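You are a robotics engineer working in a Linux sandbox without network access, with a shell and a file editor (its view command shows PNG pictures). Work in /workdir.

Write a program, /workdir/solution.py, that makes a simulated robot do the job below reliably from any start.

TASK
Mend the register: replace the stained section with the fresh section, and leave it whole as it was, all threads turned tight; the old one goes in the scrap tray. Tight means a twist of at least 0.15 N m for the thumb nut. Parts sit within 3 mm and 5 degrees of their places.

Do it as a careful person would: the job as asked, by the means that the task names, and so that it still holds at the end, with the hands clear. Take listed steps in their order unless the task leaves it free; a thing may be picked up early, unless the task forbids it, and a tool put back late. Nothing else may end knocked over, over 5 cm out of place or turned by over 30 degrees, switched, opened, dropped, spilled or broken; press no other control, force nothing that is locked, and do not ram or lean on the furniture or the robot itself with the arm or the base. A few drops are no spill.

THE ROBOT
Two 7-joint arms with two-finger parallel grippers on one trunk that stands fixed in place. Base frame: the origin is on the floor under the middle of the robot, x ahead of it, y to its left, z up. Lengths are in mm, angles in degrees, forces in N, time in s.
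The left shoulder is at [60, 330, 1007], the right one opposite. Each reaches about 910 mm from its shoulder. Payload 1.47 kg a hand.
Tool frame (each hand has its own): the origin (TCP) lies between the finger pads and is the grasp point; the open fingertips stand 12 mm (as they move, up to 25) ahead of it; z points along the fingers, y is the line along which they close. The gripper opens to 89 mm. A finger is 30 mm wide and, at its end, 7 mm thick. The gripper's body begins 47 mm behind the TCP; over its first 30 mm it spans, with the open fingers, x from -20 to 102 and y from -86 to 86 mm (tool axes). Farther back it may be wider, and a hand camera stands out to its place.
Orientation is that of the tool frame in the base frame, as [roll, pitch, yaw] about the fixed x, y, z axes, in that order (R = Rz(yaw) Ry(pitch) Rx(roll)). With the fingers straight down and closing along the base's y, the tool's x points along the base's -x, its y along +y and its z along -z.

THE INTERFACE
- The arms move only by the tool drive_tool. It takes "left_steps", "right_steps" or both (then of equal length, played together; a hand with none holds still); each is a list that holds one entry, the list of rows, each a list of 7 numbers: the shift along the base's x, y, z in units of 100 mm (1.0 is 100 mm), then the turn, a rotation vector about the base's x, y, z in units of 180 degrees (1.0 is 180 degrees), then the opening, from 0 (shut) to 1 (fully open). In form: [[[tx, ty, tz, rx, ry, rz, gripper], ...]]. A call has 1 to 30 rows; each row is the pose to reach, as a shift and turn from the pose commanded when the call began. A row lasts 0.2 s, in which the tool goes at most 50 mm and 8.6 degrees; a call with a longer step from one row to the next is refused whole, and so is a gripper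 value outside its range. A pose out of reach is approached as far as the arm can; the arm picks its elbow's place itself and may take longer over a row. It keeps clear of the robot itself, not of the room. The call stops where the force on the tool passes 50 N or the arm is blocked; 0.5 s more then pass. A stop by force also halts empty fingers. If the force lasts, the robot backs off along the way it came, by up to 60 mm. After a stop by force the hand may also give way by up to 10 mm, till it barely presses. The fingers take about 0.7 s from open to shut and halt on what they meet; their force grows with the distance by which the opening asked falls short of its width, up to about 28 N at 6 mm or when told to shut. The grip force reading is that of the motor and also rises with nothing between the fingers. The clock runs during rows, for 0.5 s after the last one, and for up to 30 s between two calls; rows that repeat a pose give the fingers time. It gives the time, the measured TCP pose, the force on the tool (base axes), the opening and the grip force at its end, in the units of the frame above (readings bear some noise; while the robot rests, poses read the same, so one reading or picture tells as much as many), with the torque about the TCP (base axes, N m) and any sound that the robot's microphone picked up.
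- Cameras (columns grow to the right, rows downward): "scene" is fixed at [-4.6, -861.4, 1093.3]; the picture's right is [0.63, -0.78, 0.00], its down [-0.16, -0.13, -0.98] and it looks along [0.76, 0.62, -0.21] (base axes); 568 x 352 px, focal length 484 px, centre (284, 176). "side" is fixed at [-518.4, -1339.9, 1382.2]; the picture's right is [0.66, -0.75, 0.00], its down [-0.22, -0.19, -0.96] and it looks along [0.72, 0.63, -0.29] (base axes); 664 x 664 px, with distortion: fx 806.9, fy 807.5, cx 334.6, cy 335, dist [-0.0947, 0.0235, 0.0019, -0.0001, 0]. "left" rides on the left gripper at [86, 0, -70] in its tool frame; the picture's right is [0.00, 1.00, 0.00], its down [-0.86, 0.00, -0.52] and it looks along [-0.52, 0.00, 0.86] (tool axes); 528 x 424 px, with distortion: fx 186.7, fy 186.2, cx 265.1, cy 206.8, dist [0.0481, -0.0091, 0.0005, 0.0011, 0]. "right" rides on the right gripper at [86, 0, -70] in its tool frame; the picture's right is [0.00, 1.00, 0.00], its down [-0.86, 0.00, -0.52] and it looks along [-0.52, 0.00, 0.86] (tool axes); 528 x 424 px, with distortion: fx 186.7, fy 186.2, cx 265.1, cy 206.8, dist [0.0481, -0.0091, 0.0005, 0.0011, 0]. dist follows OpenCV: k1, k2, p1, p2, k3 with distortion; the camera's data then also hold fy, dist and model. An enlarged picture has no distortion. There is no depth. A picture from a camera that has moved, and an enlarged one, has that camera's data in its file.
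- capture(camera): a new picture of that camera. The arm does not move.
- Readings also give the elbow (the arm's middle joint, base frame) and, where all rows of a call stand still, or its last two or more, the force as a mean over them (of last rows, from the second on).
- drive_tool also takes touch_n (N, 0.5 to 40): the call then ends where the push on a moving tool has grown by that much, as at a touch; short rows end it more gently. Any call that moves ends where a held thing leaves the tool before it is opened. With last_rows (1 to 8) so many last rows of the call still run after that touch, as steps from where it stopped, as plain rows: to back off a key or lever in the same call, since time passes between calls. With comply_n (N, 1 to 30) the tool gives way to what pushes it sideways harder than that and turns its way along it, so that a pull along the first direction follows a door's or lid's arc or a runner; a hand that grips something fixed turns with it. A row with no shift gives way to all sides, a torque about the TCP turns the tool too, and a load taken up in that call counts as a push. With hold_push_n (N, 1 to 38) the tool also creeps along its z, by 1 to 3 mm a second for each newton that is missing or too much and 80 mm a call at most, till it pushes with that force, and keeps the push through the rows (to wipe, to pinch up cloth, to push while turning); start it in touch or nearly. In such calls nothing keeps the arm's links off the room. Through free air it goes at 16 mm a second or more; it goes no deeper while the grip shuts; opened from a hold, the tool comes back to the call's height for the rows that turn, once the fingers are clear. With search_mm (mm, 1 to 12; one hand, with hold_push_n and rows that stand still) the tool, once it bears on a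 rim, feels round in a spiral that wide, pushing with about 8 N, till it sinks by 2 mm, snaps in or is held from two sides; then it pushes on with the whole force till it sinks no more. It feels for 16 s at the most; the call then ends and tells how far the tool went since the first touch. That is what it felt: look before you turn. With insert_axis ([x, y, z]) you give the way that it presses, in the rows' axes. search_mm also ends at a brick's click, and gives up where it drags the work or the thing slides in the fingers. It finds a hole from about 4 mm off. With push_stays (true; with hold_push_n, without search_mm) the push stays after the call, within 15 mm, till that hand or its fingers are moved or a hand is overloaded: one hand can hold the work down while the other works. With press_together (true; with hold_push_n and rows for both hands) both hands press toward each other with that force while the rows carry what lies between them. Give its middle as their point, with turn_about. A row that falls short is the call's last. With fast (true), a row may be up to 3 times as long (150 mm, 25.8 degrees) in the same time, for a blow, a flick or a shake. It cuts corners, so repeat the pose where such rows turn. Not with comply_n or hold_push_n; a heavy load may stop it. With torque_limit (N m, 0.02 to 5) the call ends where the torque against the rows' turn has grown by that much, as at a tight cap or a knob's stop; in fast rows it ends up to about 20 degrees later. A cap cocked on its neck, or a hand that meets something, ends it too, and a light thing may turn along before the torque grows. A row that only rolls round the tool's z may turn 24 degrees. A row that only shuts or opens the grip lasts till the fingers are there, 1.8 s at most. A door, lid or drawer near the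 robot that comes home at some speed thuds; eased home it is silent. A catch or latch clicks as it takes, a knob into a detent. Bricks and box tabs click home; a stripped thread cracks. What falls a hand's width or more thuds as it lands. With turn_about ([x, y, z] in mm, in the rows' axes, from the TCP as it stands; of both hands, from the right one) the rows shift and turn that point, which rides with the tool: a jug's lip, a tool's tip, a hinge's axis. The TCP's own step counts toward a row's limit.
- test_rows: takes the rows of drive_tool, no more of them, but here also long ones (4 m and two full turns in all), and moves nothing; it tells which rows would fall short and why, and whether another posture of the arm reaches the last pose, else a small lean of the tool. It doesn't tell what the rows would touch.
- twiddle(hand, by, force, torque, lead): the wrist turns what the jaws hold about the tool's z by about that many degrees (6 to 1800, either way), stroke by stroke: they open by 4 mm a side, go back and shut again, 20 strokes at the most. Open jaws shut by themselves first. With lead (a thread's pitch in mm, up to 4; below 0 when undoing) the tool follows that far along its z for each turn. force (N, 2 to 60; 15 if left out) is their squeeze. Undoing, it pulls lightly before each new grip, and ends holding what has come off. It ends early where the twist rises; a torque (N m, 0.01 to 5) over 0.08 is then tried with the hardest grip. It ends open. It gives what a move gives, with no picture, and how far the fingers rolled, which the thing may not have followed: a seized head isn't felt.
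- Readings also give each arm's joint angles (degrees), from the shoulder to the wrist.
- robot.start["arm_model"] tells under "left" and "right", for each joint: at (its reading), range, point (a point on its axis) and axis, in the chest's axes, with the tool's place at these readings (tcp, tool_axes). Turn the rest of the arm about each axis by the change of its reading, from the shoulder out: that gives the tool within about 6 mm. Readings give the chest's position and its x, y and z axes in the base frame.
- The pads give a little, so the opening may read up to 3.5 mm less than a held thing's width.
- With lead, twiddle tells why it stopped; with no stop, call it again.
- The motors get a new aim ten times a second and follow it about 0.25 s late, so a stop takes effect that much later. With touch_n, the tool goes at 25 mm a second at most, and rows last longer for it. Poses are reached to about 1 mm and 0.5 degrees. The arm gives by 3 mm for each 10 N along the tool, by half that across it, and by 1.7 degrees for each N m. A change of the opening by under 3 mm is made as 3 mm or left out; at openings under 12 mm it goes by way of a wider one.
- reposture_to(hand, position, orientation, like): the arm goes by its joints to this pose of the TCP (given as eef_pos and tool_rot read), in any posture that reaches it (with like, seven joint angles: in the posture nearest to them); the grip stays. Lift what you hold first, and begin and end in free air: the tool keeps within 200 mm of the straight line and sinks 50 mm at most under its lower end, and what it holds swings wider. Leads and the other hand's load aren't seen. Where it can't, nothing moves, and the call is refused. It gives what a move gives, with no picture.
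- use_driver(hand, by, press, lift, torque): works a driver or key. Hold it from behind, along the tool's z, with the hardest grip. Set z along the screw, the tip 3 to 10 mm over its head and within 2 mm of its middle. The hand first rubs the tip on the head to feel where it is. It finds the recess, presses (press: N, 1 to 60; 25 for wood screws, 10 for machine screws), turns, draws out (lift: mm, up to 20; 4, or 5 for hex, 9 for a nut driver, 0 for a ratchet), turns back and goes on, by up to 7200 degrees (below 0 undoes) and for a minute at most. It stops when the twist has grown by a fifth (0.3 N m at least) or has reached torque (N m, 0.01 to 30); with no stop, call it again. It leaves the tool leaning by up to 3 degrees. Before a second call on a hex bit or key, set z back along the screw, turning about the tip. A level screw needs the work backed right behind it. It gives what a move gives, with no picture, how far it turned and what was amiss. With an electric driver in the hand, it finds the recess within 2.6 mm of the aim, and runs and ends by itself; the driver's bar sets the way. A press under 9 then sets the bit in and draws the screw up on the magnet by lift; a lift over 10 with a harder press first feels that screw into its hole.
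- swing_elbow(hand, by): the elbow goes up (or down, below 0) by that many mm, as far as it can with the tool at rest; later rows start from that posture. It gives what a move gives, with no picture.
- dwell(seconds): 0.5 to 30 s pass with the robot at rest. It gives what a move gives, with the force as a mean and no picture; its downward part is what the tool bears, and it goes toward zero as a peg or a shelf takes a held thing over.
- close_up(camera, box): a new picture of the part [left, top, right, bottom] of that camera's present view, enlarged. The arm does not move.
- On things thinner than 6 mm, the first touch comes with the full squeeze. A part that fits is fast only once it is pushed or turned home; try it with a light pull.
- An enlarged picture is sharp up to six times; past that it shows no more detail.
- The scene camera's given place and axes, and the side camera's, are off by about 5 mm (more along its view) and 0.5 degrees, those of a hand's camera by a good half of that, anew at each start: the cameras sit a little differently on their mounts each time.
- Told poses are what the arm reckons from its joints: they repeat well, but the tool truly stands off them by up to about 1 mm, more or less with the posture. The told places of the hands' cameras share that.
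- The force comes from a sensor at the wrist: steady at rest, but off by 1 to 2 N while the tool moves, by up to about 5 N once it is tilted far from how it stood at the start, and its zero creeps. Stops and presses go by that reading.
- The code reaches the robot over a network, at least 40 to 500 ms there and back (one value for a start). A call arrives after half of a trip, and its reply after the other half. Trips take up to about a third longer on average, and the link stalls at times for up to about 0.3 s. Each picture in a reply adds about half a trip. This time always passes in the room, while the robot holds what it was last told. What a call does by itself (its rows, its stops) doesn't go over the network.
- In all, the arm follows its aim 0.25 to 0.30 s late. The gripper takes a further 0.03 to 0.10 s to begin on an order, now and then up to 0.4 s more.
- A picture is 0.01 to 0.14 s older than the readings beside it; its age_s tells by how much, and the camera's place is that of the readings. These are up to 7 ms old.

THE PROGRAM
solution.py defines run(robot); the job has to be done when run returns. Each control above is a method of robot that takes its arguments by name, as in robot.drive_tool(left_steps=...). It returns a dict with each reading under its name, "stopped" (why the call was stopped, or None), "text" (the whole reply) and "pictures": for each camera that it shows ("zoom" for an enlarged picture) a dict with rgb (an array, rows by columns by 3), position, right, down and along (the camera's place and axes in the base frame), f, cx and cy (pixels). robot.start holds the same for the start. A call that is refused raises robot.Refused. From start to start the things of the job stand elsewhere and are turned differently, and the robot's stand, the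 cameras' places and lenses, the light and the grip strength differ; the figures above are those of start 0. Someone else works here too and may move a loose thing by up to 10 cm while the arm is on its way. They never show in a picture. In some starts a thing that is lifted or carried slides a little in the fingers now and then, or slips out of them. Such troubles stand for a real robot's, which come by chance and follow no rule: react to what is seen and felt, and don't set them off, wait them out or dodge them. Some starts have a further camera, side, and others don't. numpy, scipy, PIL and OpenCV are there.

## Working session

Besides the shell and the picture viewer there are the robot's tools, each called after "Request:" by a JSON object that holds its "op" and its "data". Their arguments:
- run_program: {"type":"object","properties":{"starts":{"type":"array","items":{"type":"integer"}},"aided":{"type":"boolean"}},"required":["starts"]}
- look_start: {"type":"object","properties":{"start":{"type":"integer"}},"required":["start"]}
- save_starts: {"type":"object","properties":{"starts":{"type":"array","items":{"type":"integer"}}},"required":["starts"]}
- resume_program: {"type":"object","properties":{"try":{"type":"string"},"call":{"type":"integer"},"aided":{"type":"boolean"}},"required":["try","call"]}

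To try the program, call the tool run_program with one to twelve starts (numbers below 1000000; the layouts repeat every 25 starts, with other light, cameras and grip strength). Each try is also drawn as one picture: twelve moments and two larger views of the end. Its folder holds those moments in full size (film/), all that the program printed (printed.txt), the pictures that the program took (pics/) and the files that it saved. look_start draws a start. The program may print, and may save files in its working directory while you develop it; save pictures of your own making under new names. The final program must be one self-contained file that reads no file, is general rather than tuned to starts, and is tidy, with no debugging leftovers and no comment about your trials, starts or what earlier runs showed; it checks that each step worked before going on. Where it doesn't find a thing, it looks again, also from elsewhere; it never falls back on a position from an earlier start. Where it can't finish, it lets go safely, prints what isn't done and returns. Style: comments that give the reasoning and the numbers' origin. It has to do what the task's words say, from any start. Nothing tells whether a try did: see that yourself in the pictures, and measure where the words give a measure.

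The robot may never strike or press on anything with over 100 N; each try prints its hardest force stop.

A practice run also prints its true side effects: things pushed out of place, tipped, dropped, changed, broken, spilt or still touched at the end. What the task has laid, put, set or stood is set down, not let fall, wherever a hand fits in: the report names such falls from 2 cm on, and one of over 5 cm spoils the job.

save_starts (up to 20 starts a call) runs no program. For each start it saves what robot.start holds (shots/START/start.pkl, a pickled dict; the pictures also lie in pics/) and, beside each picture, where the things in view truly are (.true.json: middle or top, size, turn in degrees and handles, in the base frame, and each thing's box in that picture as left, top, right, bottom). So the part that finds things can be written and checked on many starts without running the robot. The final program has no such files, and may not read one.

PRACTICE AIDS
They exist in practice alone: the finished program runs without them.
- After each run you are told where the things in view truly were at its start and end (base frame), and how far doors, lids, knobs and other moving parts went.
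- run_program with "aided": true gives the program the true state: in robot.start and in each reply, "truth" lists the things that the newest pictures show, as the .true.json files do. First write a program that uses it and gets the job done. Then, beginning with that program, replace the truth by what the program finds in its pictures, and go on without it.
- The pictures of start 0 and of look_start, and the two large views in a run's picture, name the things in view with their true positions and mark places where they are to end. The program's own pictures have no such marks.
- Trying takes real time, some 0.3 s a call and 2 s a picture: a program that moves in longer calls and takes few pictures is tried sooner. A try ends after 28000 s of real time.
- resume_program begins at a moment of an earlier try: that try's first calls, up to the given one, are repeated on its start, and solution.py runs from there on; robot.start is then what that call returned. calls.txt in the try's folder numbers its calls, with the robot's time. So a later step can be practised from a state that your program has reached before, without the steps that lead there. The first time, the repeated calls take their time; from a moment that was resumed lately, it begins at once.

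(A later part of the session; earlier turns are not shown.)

View /workdir/view/scenes.png

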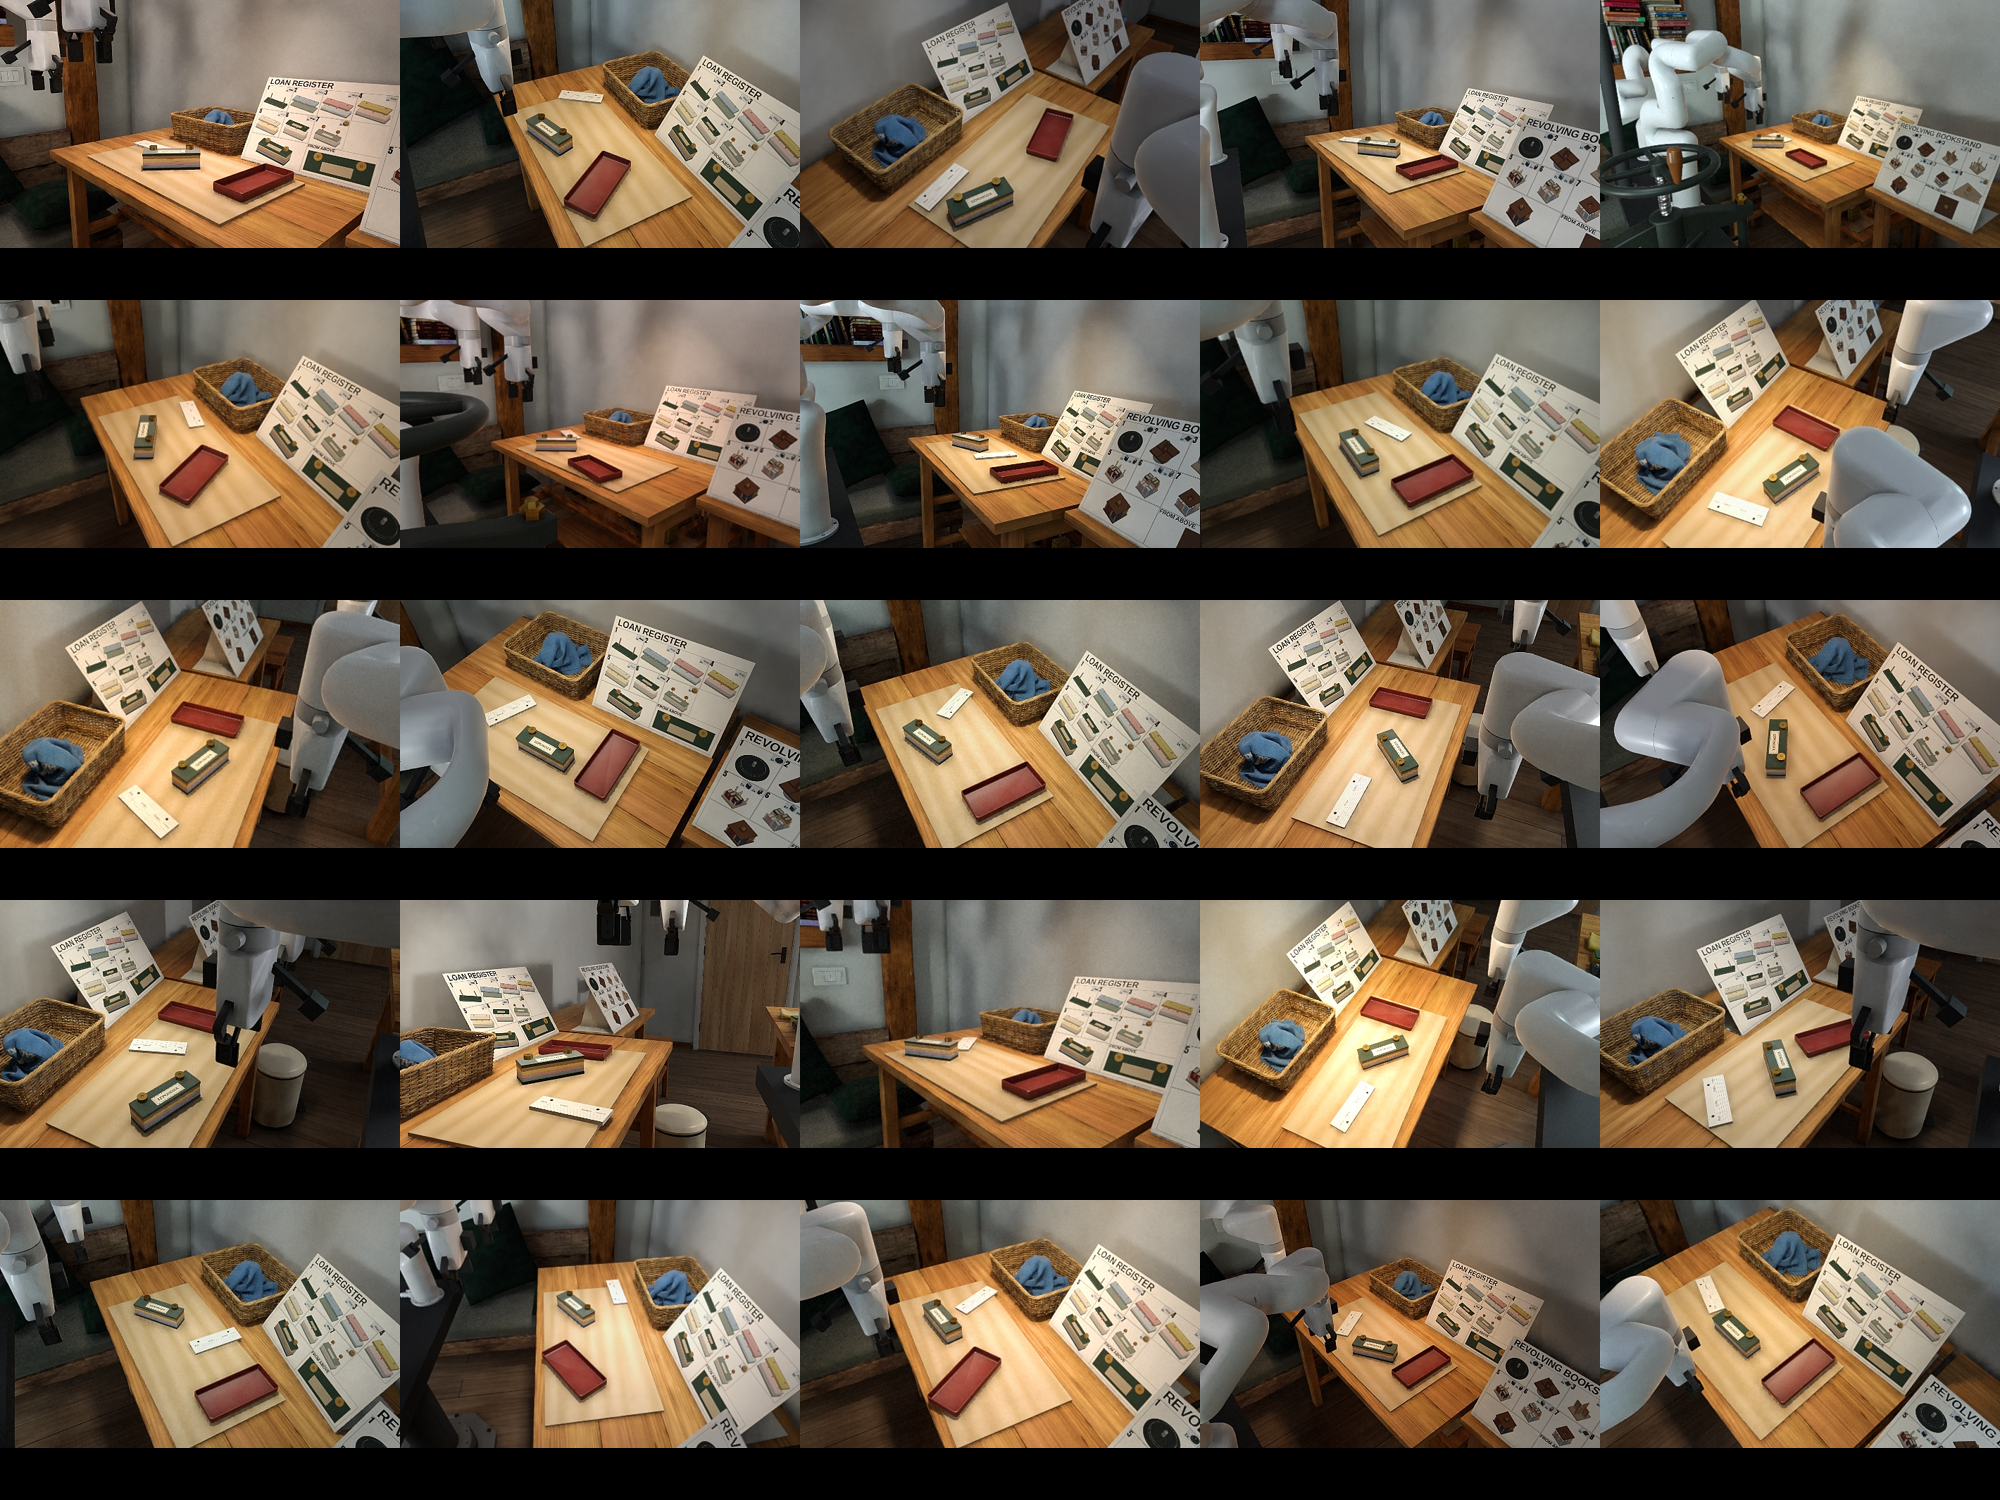

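```bash
cd /workdir; cat > lib0.py <<'EOF'
import numpy as np, cv2, pickle, json
from scipy.spatial.transform import Rotation as Rot
def down(yaw, lean=0):
    # yaw 0: tool x along -x base
    return Rot.from_euler('z',yaw,degrees=True)*Rot.from_euler('y',-lean,degrees=True)*Rot.from_euler('xyz',[180,0,180],degrees=True)
class Arm:
    def __init__(s,robot,hand):
        s.r=robot; s.h=hand; st=robot.start
        s.p=np.array(st[hand+'_eef_pos'],float); s.R=Rot.from_euler('xyz',st[hand+'_tool_rot'],degrees=True)
        s.g=st[hand+'_finger_gap']/89; s.last=st
        if st[hand+'_finger_force']>5: s.g=0
    def sync(s,o):
        s.last=o
        s.p=np.array(o[s.h+'_eef_pos'],float); s.R=Rot.from_euler('xyz',o[s.h+'_tool_rot'],degrees=True)
    def rep(s,o,tag=''):
        h=s.h
        print(tag,'t',o['t'],o[h+'_eef_pos'],o[h+'_tool_rot'],'F',o[h+'_ft_force'],'T',o[h+'_ft_torque'],'gap',o[h+'_finger_gap'],o[h+'_finger_force'],'J',o[h+'_joint angles'],'stop',o['stopped'])
        ex=[l for l in o['text'].split('\n') if not l.startswith(('t:','left_','right_','chest'))]
        if ex: print('    ',ex)
    def go(s,p=None,R=None,g=None,step=35,tag='',hold=0,**kw):
        p=s.p if p is None else np.array(p,float); R=s.R if R is None else R
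        if g is not None: s.g=min(1,g/89)
        while True:
            d=p-s.p; rv=(R*s.R.inv()).as_rotvec(degrees=True)
            n=max(1,int(np.ceil(max(np.linalg.norm(d)/step,np.linalg.norm(rv)/8))))
            m=min(n,30-hold)
            rows=[[*(d*k/n/100),*(rv*k/n/180),s.g] for k in range(1,m+1)]
            rows+= [rows[-1]]*hold
            o=s.r.drive_tool(**{s.h+'_steps':[[[float(x) for x in r] for r in rows]]},**kw)
            s.last=o
            s.p=s.p+d*m/n; s.R=Rot.from_rotvec(rv*m/n,degrees=True)*s.R
            s.rep(o,tag+' cmd '+str(np.round(s.p,1)))
            if o['stopped'] or 'hold_push_n' in kw or 'comply_n' in kw: s.sync(o); return o
            if m==n: return o
def truth(o):
    T={}
    tr=o['truth']
    if isinstance(tr,dict): tr=tr.get('things',tr)
    for t in tr: T.setdefault(t['name'],[]).append(t)
    return T
def proj(c,P):
    P=np.atleast_2d(P)-c['position']; z=P@c['along']; x=P@c['right']/z; y=P@c['down']/z
    if 'dist' in c:
        k1,k2,p1,p2,k3=c['dist']; r2=x*x+y*y; k=1+k1*r2+k2*r2**2+k3*r2**3
        x,y=x*k+2*p1*x*y+p2*(r2+2*x*x),y*k+p1*(r2+2*y*y)+2*p2*x*y
    return np.c_[c['cx']+c['f']*x,c['cy']+c.get('fy',c['f'])*y]
def zoom(robot,cam,c,P,half):
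    u,v=proj(c,P)[0]; H,W=c['rgb'].shape[:2]
    box=[max(0,int(u-half)),max(0,int(v-half*H/W)),min(W,int(u+half)),min(H,int(v+half*H/W))]
    o=robot.close_up(camera=cam,box=box)
    z=o['pictures']['zoom']
    print('zoom',box,{k:(v if k!='rgb' else v.shape) for k,v in z.items()})
    return z
EOF
cat lib0.py > solution.py; cat >> solution.py <<'EOF'
def run(robot):
    print(robot.start['truth'])
    T=truth(robot.start)
    c=robot.start['pictures']['scene']
    robot.close_up(camera='scene',box=[370,70,568,200])
    robot.close_up(camera='scene',box=[370,150,568,280])
    b=T['register front board'][0]; f=T['fresh section'][0]
    zoom(robot,'scene',c,b['centre'],47)
    zoom(robot,'scene',c,f['centre'],47)
    A=Arm(robot,'right'); L=Arm(robot,'left')
    L.go([400,330,1050])
    B=np.array(b['centre'])
    A.go(B+[0,0,170],down(0),tag='high')
    o=robot.capture(camera='right'); print(o['text']); print(o.keys())
    A.go(B+[0,0,50],down(b['yaw']+90),tag='over')
    c=robot.capture(camera='right')['pictures']['right']
    zoom(robot,'right',c,B,140)
    for n in T['thumb nut']: zoom(robot,'right',c,n['centre'],44)
    A.go(B+[-70,0,0],down(b['yaw']+90),tag='front') if 0 else None
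    A.go(B+[-80,-20,60],tag='front')
    A.go(B+[-80,-20,0],tag='front')
    c=robot.capture(camera='right')['pictures']['right']
    zoom(robot,'right',c,B,100)
    for n in T['thumb nut']: zoom(robot,'right',c,n['centre'],44)
    A.go(B+[-80,-20,100],tag='front')
    A.go([450,-300,1000],down(0))
    F=np.array(f['centre'])
    L.go(F+[0,0,200],down(0))
    c=robot.capture(camera='left')['pictures']['left']
    L.go(F+[0,0,50],down(f['yaw']+90))
    c=robot.capture(camera='left')['pictures']['left']
    zoom(robot,'left',c,F,140)
EOF
```

```text
(no output)
```

Request:
{"op": "run_program", "data": {"starts": [1], "aided": true}}

```text
start 1: the program ran to its end; ended at 19 s after 25 calls; force stops 0; side effects: none; picture: runs/003_start1/film.png
truly, at the start (base frame, mm): register back board middle [588.0, -6.0, 788.0], turned -75.0 degrees; blue section middle [589.0, -6.0, 769.0], turned -75.0 degrees; pink section middle [589.0, -6.0, 778.0], turned -75.0 degrees; yellow section middle [589.0, -6.0, 787.0], turned -75.0 degrees; fresh section middle [794.0, 160.0, 761.0], turned -42.0 degrees; register front board middle [588.0, -6.0, 804.0], turned -75.0 degrees; thumb nut middle [590.0, 51.0, 814.0], turned -75.0 degrees; thumb nut middle [617.0, -55.0, 814.0], turned -75.0 degrees; stained section middle [589.0, -6.0, 796.0], turned -75.0 degrees; scrap tray top [630.0, -257.0, 761.0], turned -60.0 degrees; scrap tray middle [630.0, -257.0, 769.0], turned -60.0 degrees; short work board middle [681.0, -106.0, 752.0], turned -93.0 degrees
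truly, at the end (base frame, mm): register back board middle [588.0, -6.0, 788.0], turned -75.0 degrees; blue section middle [589.0, -6.0, 769.0], turned -75.0 degrees; pink section middle [589.0, -6.0, 778.0], turned -75.0 degrees; yellow section middle [589.0, -6.0, 787.0], turned -75.0 degrees; fresh section middle [794.0, 160.0, 761.0], turned -42.0 degrees; register front board middle [588.0, -6.0, 804.0], turned -75.0 degrees; thumb nut middle [590.0, 51.0, 814.0], turned -75.0 degrees; thumb nut middle [617.0, -55.0, 814.0], turned -75.0 degrees; stained section middle [589.0, -6.0, 796.0], turned -75.0 degrees; scrap tray top [630.0, -257.0, 761.0], turned -60.0 degrees; scrap tray middle [630.0, -257.0, 769.0], turned -60.0 degrees; short work board middle [681.0, -106.0, 752.0], turned -93.0 degrees; laundry basket middle [1026.0, 32.0, 803.0], turned -95.0 degrees; blue t-shirt middle [1030.0, 40.0, 790.0], its own corners (two of the hem, then the upper outer ends) [[950.0, 39.0, 757.0], [1022.0, 44.0, 757.0], [1071.0, -61.0, 757.0], [982.0, 120.0, 757.0]], the middle of its top edge [1116.0, 10.0, 764.0], 20% lying open
-26.2, 804.4] [179.9, 0.0, -165.0] F [0.0, 0.0, 0.4] T [0.01, 0.0, 0.01] gap 88.8 0.0 J [57.3, 28.3, -25.1, 110.6, 16.9, 44.6, -172.3] stop None
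     ["right joints allow a turn about the tool's z of: [360.0, -50.0]"]
zoom [164, 267, 364, 424] {'position': array([424.2, -49.2, 873.6]), 'right': array([-0.259 ,  0.9659,  0.0026]), 'down': array([0.8274, 0.2205, 0.5167]), 'along': array([ 0.4984,  0.1359, -0.8562]), 'f': 501.5, 'cx': 267.2, 'cy': -135.6, 'age_s': 0.101, 'rgb': (425, 528, 3)}
zoom [292, 339, 380, 410] {'position': array([424.2, -49.3, 873.7]), 'right': array([-0.2591,  0.9659,  0.0026]), 'down': array([0.8273, 0.2205, 0.5168]), 'along': array([ 0.4985,  0.136 , -0.8561]), 'f': 1155.9, 'cx': -158.2, 'cy': -787.8, 'age_s': 0.097, 'rgb': (425, 528, 3)}
zoom [147, 339, 235, 410] {'position': array([424.2, -49.3, 873.7]), 'right': array([-0.259 ,  0.9659,  0.0027]), 'down': array([0.8272, 0.2205, 0.5168]), 'along': array([ 0.4986,  0.136 , -0.8561]), 'f': 1154.8, 'cx': 707.8, 'cy': -787.9, 'age_s': 0.094, 'rgb': (425, 528, 3)}
front cmd [508. -26. 904.] t 11.0 [508.1, -25.5, 904.1] [179.9, 0.1, -164.9] F [0.0, 0.1, 0.0] T [-0.02, 0.0, 0.02] gap 88.8 0.1 J [57.9, 18.7, -26.4, 105.8, 9.9, 57.6, -167.7] stop None
     ["right joints allow a turn about the tool's z of: [360.0, -10.0]"]
 cmd [ 450. -300. 1000.] t 13.5 [449.6, -300.6, 1000.0] [-179.9, 0.1, -179.9] F [-0.2, -0.2, 0.0] T [0.01, -0.03, 0.0] gap 88.8 0.1 J [47.5, -21.2, -37.9, 127.9, -13.9, 69.6, -163.6] stop None
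     ["right joints allow a turn about the tool's z of: [350.0, -50.0]"]
 cmd [794. 160. 961.] t 17.0 [733.4, 185.8, 973.2] [-179.8, 0.0, 179.9] F [-0.1, -0.1, -0.2] T [0.01, -0.02, -0.02] gap 88.8 0.0 J [15.4, 59.5, -14.3, 25.6, 12.5, 95.4, -170.8] stop None
     ['left hand out of reach, approached as far as the arm can: row 12 (row 12: the arm is stretched; short by 34.0 mm and 0.0 degrees)', "left joints allow a turn about the tool's z of: [0.0, -350.0]"]
 cmd [794. 160. 811.] t 19.1 [733.4, 185.6, 824.3] [179.8, 0.1, -131.9] F [-0.2, -0.2, 0.2] T [0.03, -0.03, 0.0] gap 88.8 0.1 J [20.9, 55.1, -16.1, 59.1, 14.1, 67.5, -125.9] stop None
     ["left joints allow a turn about the tool's z of: [60.0, -310.0]"]
zoom [54, 120, 334, 345] {'position': array([674.4, 121.8, 894.3]), 'right': array([-0.7429,  0.6693,  0.0045]), 'down': array([0.574 , 0.6337, 0.5186]), 'along': array([ 0.3443,  0.3878, -0.855 ]), 'f': 359.7, 'cx': 393.4, 'cy': 165.2, 'age_s': 0.099, 'rgb': (425, 528, 3)}
```

```bash
cd /workdir; ls runs/003_start1 runs/003_start1/pics; cut -c1-400 runs/003_start1/printed.txt | head -50; cat runs/003_start1/calls.txt | cut -c1-200
```

```text
runs/003_start1:
calls.txt
film
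film.png
pics
printed.txt
solution.py

runs/003_start1/pics:
000_left.json
000_left.png
000_right.json
000_right.png
000_scene.json
000_scene.png
000_side.json
000_side.png
001_zoom.json
001_zoom.png
002_zoom.json
002_zoom.png
003_zoom.json
003_zoom.png
004_zoom.json
004_zoom.png
007_right.json
007_right.png
010_right.json
010_right.png
011_zoom.json
011_zoom.png
012_zoom.json
012_zoom.png
013_zoom.json
013_zoom.png
016_right.json
016_right.png
017_zoom.json
017_zoom.png
018_zoom.json
018_zoom.png
019_zoom.json
019_zoom.png
024_left.json
024_left.png
027_left.json
027_left.png
028_zoom.json
028_zoom.png
[{'name': 'register back board', 'centre': [588.0, -6.0, 788.0], 'size': [170.0, 56.0, 62.0], 'yaw': -75.0, 'tilt': 0, 'foot_top_z': [757.0, 819.0]}, {'name': 'blue section', 'centre': [589.0, -6.0, 769.0], 'size': [168.0, 55.0, 9.0], 'yaw': -75.0, 'tilt': 0, 'foot_top_z': [765.0, 774.0]}, {'name': 'pink section', 'centre': [589.0, -6.0, 778.0], 'size': [168.0, 55.0, 9.0], 'yaw': -75.0, 'tilt': 0,
zoom [166, 151, 260, 209] {'position': array([ 298.5, -816.8, 1486.6]), 'right': array([ 0.8622, -0.5066,  0.    ]), 'down': array([-0.3144, -0.5351, -0.7841]), 'along': array([ 0.3972,  0.6761, -0.6206]), 'f': 2877.8, 'cx': 713.0, 'cy': 151.8, 'age_s': 0.094, 'rgb': (352, 568, 3)}
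zoom [212, 106, 306, 165] {'position': array([ 298.5, -816.8, 1486.6]), 'right': array([ 0.8622, -0.5066,  0.    ]), 'down': array([-0.3144, -0.5351, -0.7841]), 'along': array([ 0.3972,  0.6761, -0.6206]), 'f': 2841.3, 'cx': 433.2, 'cy': 417.6, 'age_s': 0.101, 'rgb': (352, 568, 3)}
 cmd [ 400.  330. 1050.] t 2.4 [399.7, 330.9, 1049.8] [-179.7, 0.0, 179.9] F [-0.2, 0.1, 0.0] T [-0.01, -0.05, 0.0] gap 88.8 0.1 J [54.8, -39.0, -40.3, 127.9, -23.9, 84.2, -156.2] stop None
     ["left joints allow a turn about the tool's z of: [70.0, -360.0]"]
high cmd [588.  -6. 974.] t 4.5 [587.8, -5.6, 974.1] [180.0, -0.1, -180.0] F [-0.1, 0.0, -0.1] T [0.02, 0.0, 0.0] gap 88.8 0.0 J [54.1, 33.9, -33.0, 74.1, 18.2, 77.2, -158.4] stop None
     ["right joints allow a turn about the tool's z of: [350.0, -20.0]"]
taken
dict_keys(['stopped', 'text', 'taken', 'truth', 'pictures'])
over cmd [588.  -6. 854.] t 6.2 [587.9, -5.4, 853.2] [-180.0, -0.3, -165.0] F [0.0, 0.1, -0.3] T [-0.02, 0.0, 0.0] gap 88.8 0.0 J [52.7, 38.8, -28.1, 85.8, 19.9, 60.7, -175.0] stop None
     ["right joints allow a turn about the tool's z of: [360.0, 0.0]"]
zoom [124, 111, 404, 336] {'position': array([504. , -28.2, 923.6]), 'right': array([-0.2582,  0.9661,  0.0011]), 'down': array([0.829 , 0.221 , 0.5137]), 'along': array([ 0.496 ,  0.1336, -0.8579]), 'f': 357.6, 'cx': 266.5, 'cy': 181.9, 'age_s': 0.098, 'rgb': (425, 528, 3)}
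zoom [290, 213, 378, 283] {'position': array([504. , -28.2, 923.7]), 'right': array([-0.258 ,  0.9661,  0.0012]), 'down': array([0.829 , 0.2208, 0.5138]), 'along': array([ 0.4961,  0.1335, -0.8579]), 'f': 1139.5, 'cx': -149.7, 'cy': -37.2, 'age_s': 0.095, 'rgb': (425, 528, 3)}
zoom [150, 212, 238, 282] {'position': array([504. , -28.2, 923.7]), 'right': array([-0.2579,  0.9661,  0.0012]), 'down': array([0.829 , 0.2207, 0.5138]), 'along': array([ 0.4961,  0.1335, -0.8579]), 'f': 1139.0, 'cx': 691.9, 'cy': -31.3, 'age_s': 0.091, 'rgb': (425, 528, 3)}
front cmd [508. -26. 864.] t 8.2 [508.4, -25.4, 863.9] [179.9, 0.1, -164.9] F [0.1, 0.1, 0.1] T [-0.01, 0.01, 0.0] gap 88.8 0.0 J [58.2, 22.1, -26.5, 108.4, 12.4, 52.1, -169.4] stop None
     ["right joints allow a turn about the tool's z of: [360.0, -10.0]"]
front cmd [508. -26. 804.] t 9.2 [508.6, -26.2, 804.4] [179.9, 0.0, -165.0] F [0.0, 0.0, 0.4] T [0.01, 0.0, 0.01] gap 88.8 0.0 J [57.3, 28.3, -25.1, 110.6, 16.9, 44.6, -172.3] stop None
     ["right joints allow a turn about the tool's z of: [360.0, -50.0]"]
zoom [164, 267, 364, 424] {'position': array([424.2, -49.2, 873.6]), 'right': array([-0.259 ,  0.9659,  0.0026]), 'down': array([0.8274, 0.2205, 0.5167]), 'along': array([ 0.4984,  0.1359, -0.8562]), 'f': 501.5, 'cx': 267.2, 'cy': -135.6, 'age_s': 0.101, 'rgb': (425, 528, 3)}
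zoom [292, 339, 380, 410] {'position': array([424.2, -49.3, 873.7]), 'right': array([-0.2591,  0.9659,  0.0026]), 'down': array([0.8273, 0.2205, 0.5168]), 'along': array([ 0.4985,  0.136 , -0.8561]), 'f': 1155.9, 'cx': -158.2, 'cy': -787.8, 'age_s': 0.097, 'rgb': (425, 528, 3)}
zoom [147, 339, 235, 410] {'position': array([424.2, -49.3, 873.7]), 'right': array([-0.259 ,  0.9659,  0.0027]), 'down': array([0.8272, 0.2205, 0.5168]), 'along': array([ 0.4986,  0.136 , -0.8561]), 'f': 1154.8, 'cx': 707.8, 'cy': -787.9, 'age_s': 0.094, 'rgb': (425, 528, 3)}
front cmd [508. -26. 904.] t 11.0 [508.1, -25.5, 904.1] [179.9, 0.1, -164.9] F [0.0, 0.1, 0.0] T [-0.02, 0.0, 0.02] gap 88.8 0.1 J [57.9, 18.7, -26.4, 105.8, 9.9, 57.6, -167.7] stop None
     ["right joints allow a turn about the tool's z of: [360.0, -10.0]"]
 cmd [ 450. -300. 1000.] t 13.5 [449.6, -300.6, 1000.0] [-179.9, 0.1, -179.9] F [-0.2, -0.2, 0.0] T [0.01, -0.03, 0.0] gap 88.8 0.1 J [47.5, -21.2, -37.9, 127.9, -13.9, 69.6, -163.6] stop None
     ["right joints allow a turn about the tool's z of: [350.0, -50.0]"]
 cmd [794. 160. 961.] t 17.0 [733.4, 185.8, 973.2] [-179.8, 0.0, 179.9] F [-0.1, -0.1, -0.2] T [0.01, -0.02, -0.02] gap 88.8 0.0 J [15.4, 59.5, -14.3, 25.6, 12.5, 95.4, -170.8] stop None
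     ['left hand out of reach, approached as far as the arm can: row 12 (row 12: the arm is stretched; short by 34.0 mm and 0.0 degrees)', "left joints allow a turn about the tool's z of: [0.0, -350.0]"]
 cmd [794. 160. 811.] t 19.1 [733.4, 185.6, 824.3] [179.8, 0.1, -131.9] F [-0.2, -0.2, 0.2] T [0.03, -0.03, 0.0] gap 88.8 0.1 J [20.9, 55.1, -16.1, 59.1, 14.1, 67.5, -125.9] stop None
     ["left joints allow a turn about the tool's z of: [60.0, -310.0]"]
zoom [54, 120, 334, 345] {'position': array([674.4, 121.8, 894.3]), 'right': array([-0.7429,  0.6693,  0.0045]), 'down': array([0.574 , 0.6337, 0.5186]), 'along': array([ 0.3443,  0.3878, -0.855 ]), 'f': 359.7, 'cx': 393.4, 'cy': 165.2, 'age_s': 0.099, 'rgb': (425, 528, 3)}
1 0.1 s close_up
2 0.2 s close_up
3 0.3 s close_up
4 0.5 s close_up
5 2.4 s drive_tool
6 4.5 s drive_tool
7 4.6 s capture
8 6.2 s drive_tool
9 6.3 s capture
10 6.5 s close_up
11 6.6 s close_up
12 6.7 s close_up
13 8.2 s drive_tool
14 9.2 s drive_tool
15 9.3 s capture
16 9.5 s close_up
17 9.6 s close_up
18 9.8 s close_up
19 11.0 s drive_tool
20 13.5 s drive_tool
21 17.0 s drive_tool
22 17.1 s capture
23 19.1 s drive_tool
24 19.2 s capture
25 19.4 s close_up
```

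View /workdir/runs/003_start1/film.png

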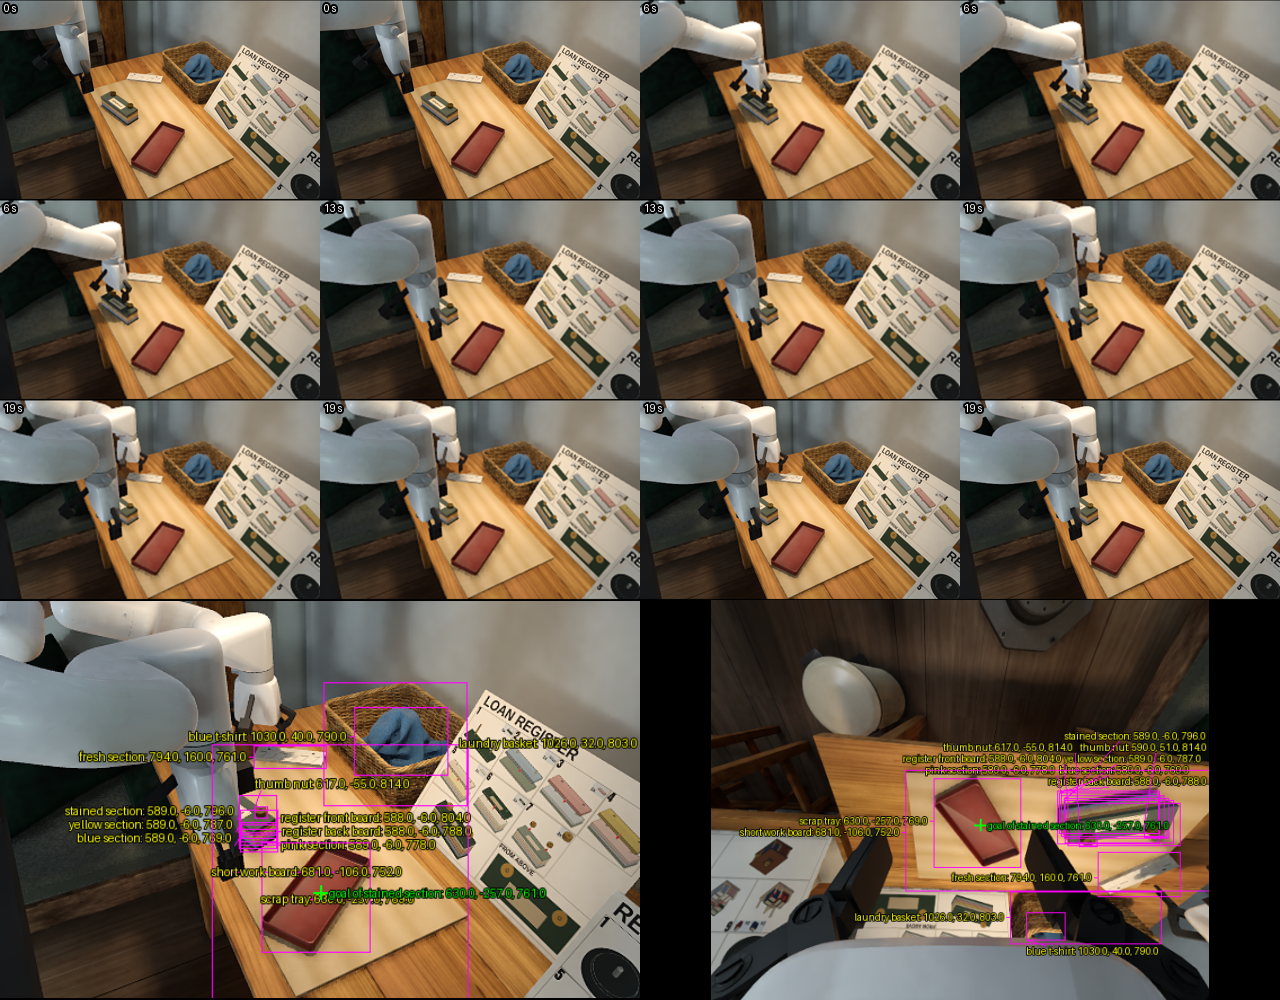

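```bash
cd /workdir; cat > mont.py <<'EOF'
import sys
from PIL import Image, ImageDraw
out=sys.argv[1]; cols=int(sys.argv[2]); fs=sys.argv[3:]
ims=[Image.open(f).convert('RGB') for f in fs]
w=max(i.width for i in ims); h=max(i.height for i in ims)
s=min(1,2000/(w*cols))
w=int(w*s);h=int(h*s)
W=Image.new('RGB',(w*cols,h*((len(ims)+cols-1)//cols)))
for k,(i,f) in enumerate(zip(ims,fs)):
    if s<1: i=i.resize((int(i.width*s),int(i.height*s)),Image.LANCZOS)
    ImageDraw.Draw(i).text((3,3),'/'.join(f.split('/')[-3::2]),fill=(255,255,0))
    W.paste(i,((k%cols)*w,(k//cols)*h))
W.save(out)
EOF
python3 mont.py view/m.png 3 runs/003_start1/pics/{001,002,003,004,007,010,011,012,013,017,018,028}*.png
```

```text
(no output)
```

View /workdir/view/m.png

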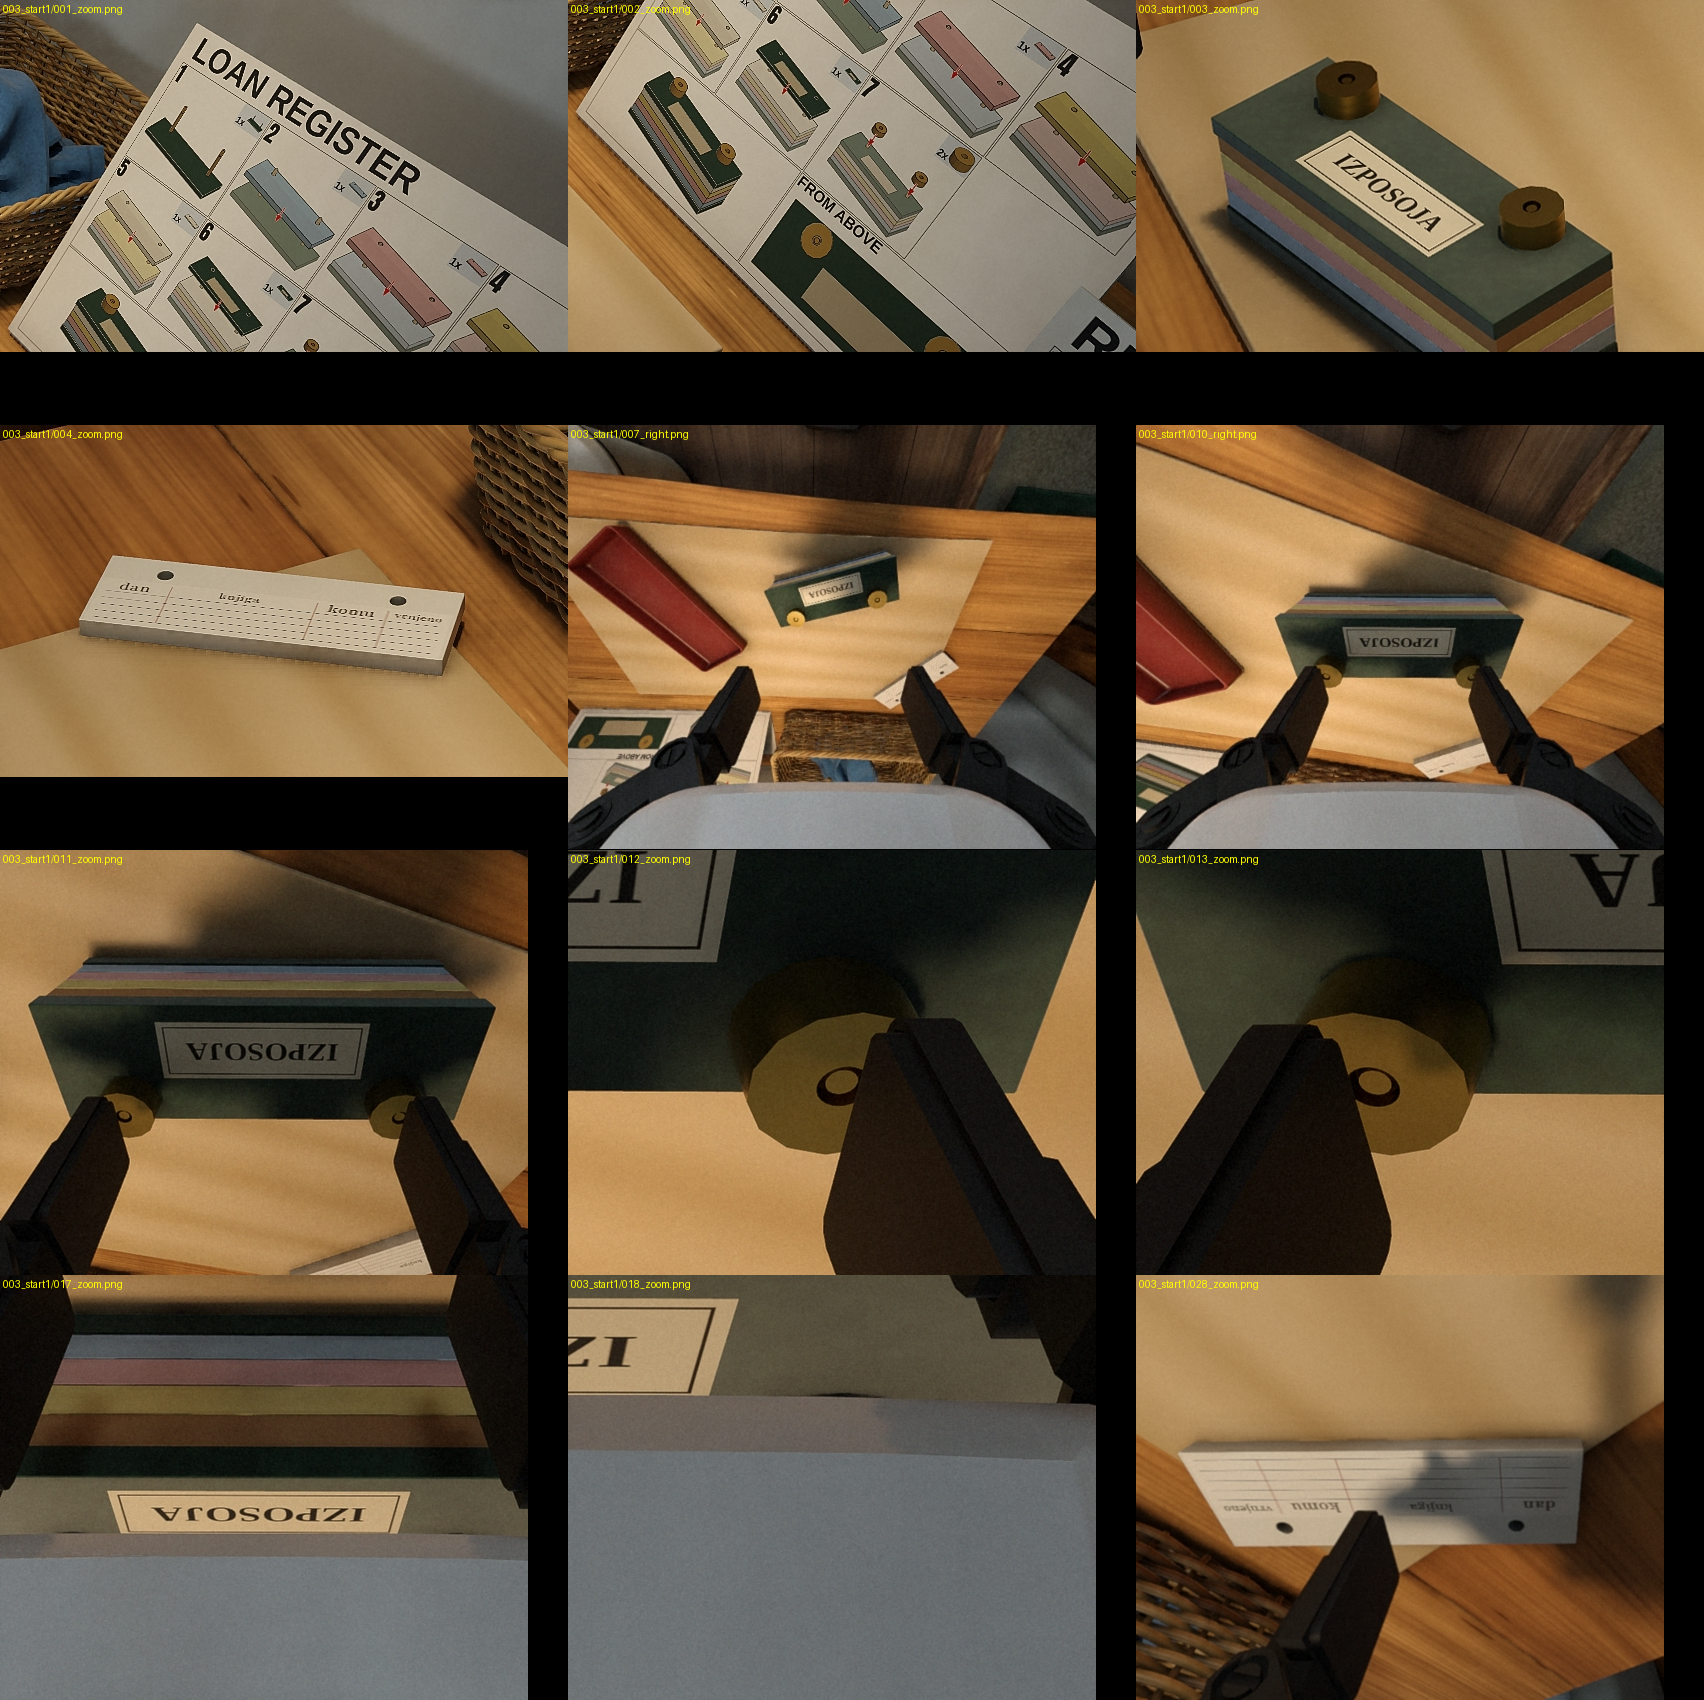

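```bash
cd /workdir; ls; cat lib0.py > solution.py; cat >> solution.py <<'EOF'
def show(robot,cam='scene'):
    o=robot.capture(camera=cam)
    for t in o['truth']:
        if 'centre' in t and t['name'] in ('thumb nut','register back board','register front board','stained section','fresh section'): print('    T',t['name'],t['centre'],t['yaw'],t['tilt'],t['foot_top_z'])
    return o
def run(robot):
    T=truth(robot.start)
    b=T['register front board'][0]
    A=Arm(robot,'right'); L=Arm(robot,'left')
    L.go([400,330,1050])
    n=min(T['thumb nut'],key=lambda t:t['centre'][1]); N=np.array(n['centre'])
    # fingertip heights at several openings, by touching the work board
    A.go([560,-130,850],down(-40),tag='')
    for g in (89,65,55,32,24,0):
        A.go([560,-130,790],g=g,hold=3)
        A.go([560,-130,760],touch_n=2,step=2,tag='touch %d'%g)
        A.go([560,-130,790])
    A.go([560,-130,880],g=40)
    A.go(N+[0,0,70],down(-60))
    c=robot.capture(camera='right')['pictures']['right']
    A.go(N+[0,0,20],step=15,hold=2)
    c=robot.capture(camera='right')['pictures']['right']
    zoom(robot,'right',c,N,70)
    for i in range(3):
        o=robot.twiddle(hand='right',by=-720,lead=-1.0,force=25)
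        A.rep(o,'twiddle'); A.sync(o)
        show(robot)
        c=robot.capture(camera='right')['pictures']['right']
        zoom(robot,'right',c,N,70)
        if o['right_finger_gap']<26: break
EOF
```

```text
lib0.py
mont.py
pics
runs
shots
solution.py
start0
view
```

Request:
{"op": "run_program", "data": {"starts": [1], "aided": true}}

```text
start 1: the program ran to its end; ended at 57 s after 30 calls; force stops 0; side effects: none; picture: runs/004_start1/film.png
truly, at the start (base frame, mm): register back board middle [588.0, -6.0, 788.0], turned -75.0 degrees; blue section middle [589.0, -6.0, 769.0], turned -75.0 degrees; pink section middle [589.0, -6.0, 778.0], turned -75.0 degrees; yellow section middle [589.0, -6.0, 787.0], turned -75.0 degrees; fresh section middle [794.0, 160.0, 761.0], turned -42.0 degrees; register front board middle [588.0, -6.0, 804.0], turned -75.0 degrees; thumb nut middle [590.0, 51.0, 814.0], turned -75.0 degrees; thumb nut middle [617.0, -55.0, 814.0], turned -75.0 degrees; stained section middle [589.0, -6.0, 796.0], turned -75.0 degrees; scrap tray top [630.0, -257.0, 761.0], turned -60.0 degrees; scrap tray middle [630.0, -257.0, 769.0], turned -60.0 degrees; short work board middle [681.0, -106.0, 752.0], turned -93.0 degrees
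truly, at the end (base frame, mm): register back board middle [572.0, -42.0, 788.0], turned -83.0 degrees; blue section middle [573.0, -42.0, 769.0], turned -83.0 degrees; pink section middle [573.0, -42.0, 778.0], turned -83.0 degrees; yellow section middle [573.0, -42.0, 787.0], turned -83.0 degrees; fresh section middle [794.0, 160.0, 761.0], turned -42.0 degrees; register front board middle [572.0, -42.0, 804.0], turned -83.0 degrees; thumb nut middle [581.0, 15.0, 814.0], turned -83.0 degrees; thumb nut middle [595.0, -95.0, 814.0], turned -81.0 degrees; stained section middle [573.0, -42.0, 796.0], turned -83.0 degrees; scrap tray top [630.0, -258.0, 761.0], turned -60.0 degrees; short work board middle [681.0, -106.0, 752.0], turned -93.0 degrees; scrap tray middle [630.0, -258.0, 769.0], turned -60.0 degrees; laundry basket middle [1026.0, 32.0, 803.0], turned -95.0 degrees; blue t-shirt middle [1030.0, 40.0, 790.0], its own corners (two of the hem, then the upper outer ends) [[950.0, 39.0, 757.0], [1022.0, 44.0, 757.0], [1071.0, -61.0, 757.0], [982.0, 120.0, 757.0]], the middle of its top edge [1116.0, 10.0, 764.0], 20% lying open
 the tool's z of: [340.0, -90.0]", "stopped in row 2 (right hand): the force on the tool changed by as much as was asked; the commanded pose now lies on the row's line, as far along as the tool got"]
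 cmd [ 560. -130.  790.] t 48.7 [564.7, -128.8, 801.4] [169.2, 2.1, 141.0] F [-3.0, -1.3, 20.9] T [0.0, 0.06, 0.08] gap 34.0 14.7 J [48.1, 24.9, -27.4, 120.1, 29.4, 29.9, -142.0] stop None
     ["right joints allow a turn about the tool's z of: [340.0, -90.0]"]
 cmd [ 560. -130.  880.] t 50.0 [560.5, -128.9, 878.5] [170.3, 1.8, 141.1] F [-0.1, 0.3, -0.1] T [-0.03, -0.02, 0.0] gap 40.7 0.3 J [51.7, 15.4, -32.2, 118.3, 17.8, 40.4, -132.9] stop None
     ["right joints allow a turn about the tool's z of: [340.0, -40.0]"]
 cmd [617. -55. 884.] t 51.2 [617.9, -54.5, 883.4] [-179.8, 0.0, 119.7] F [-0.1, -0.1, -0.1] T [0.02, -0.02, 0.0] gap 40.5 0.0 J [50.4, 38.6, -33.1, 82.8, 22.0, 65.4, -106.0] stop None
     ["right joints allow a turn about the tool's z of: [300.0, -80.0]"]
 cmd [617. -55. 834.] t 53.2 [617.2, -54.6, 833.4] [180.0, -0.1, 119.9] F [-0.2, -0.1, 0.0] T [0.02, -0.02, 0.0] gap 40.5 0.1 J [49.4, 41.5, -30.8, 86.2, 23.4, 58.9, -107.1] stop None
     ["right joints allow a turn about the tool's z of: [300.0, -80.0]"]
zoom [194, 195, 334, 307] {'position': array([573.9,  20.7, 902.9]), 'right': array([ 8.671e-01,  4.980e-01, -6.000e-04]), 'down': array([ 0.4269, -0.7427,  0.5158]), 'along': array([ 0.2565, -0.4475, -0.8567]), 'f': 708.6, 'cx': 268.4, 'cy': 46.8, 'age_s': 0.09, 'rgb': (425, 528, 3)}
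twiddle t 56.2 [617.4, -54.5, 833.0] [180.0, -0.1, 119.9] F [-0.1, 0.0, -0.1] T [0.0, -0.01, 0.01] gap 0.0 20.3 J [49.4, 41.5, -30.8, 86.1, 23.4, 58.8, -107.2] stop the jaws are shut, and hold nothing
     ['fingers rolled: 0.0', 'strokes: 0', 'stopped: the jaws are shut, and hold nothing']
    T register back board [572.0, -42.0, 788.0] -83.0 0 [757.0, 819.0]
    T fresh section [794.0, 160.0, 761.0] -42.0 0 [757.0, 766.0]
    T register front board [572.0, -42.0, 804.0] -83.0 0 [800.0, 808.0]
    T thumb nut [581.0, 15.0, 814.0] -83.0 0 [808.0, 819.0]
    T thumb nut [595.0, -95.0, 814.0] -81.0 0 [808.0, 819.0]
    T stained section [573.0, -42.0, 796.0] -83.0 0 [791.0, 800.0]
zoom [194, 195, 334, 308] {'position': array([574. ,  20.8, 902.3]), 'right': array([ 8.671e-01,  4.981e-01, -4.000e-04]), 'down': array([ 0.4269, -0.7428,  0.5157]), 'along': array([ 0.2566, -0.4474, -0.8568]), 'f': 708.6, 'cx': 268.4, 'cy': 45.0, 'age_s': 0.093, 'rgb': (425, 528, 3)}
```

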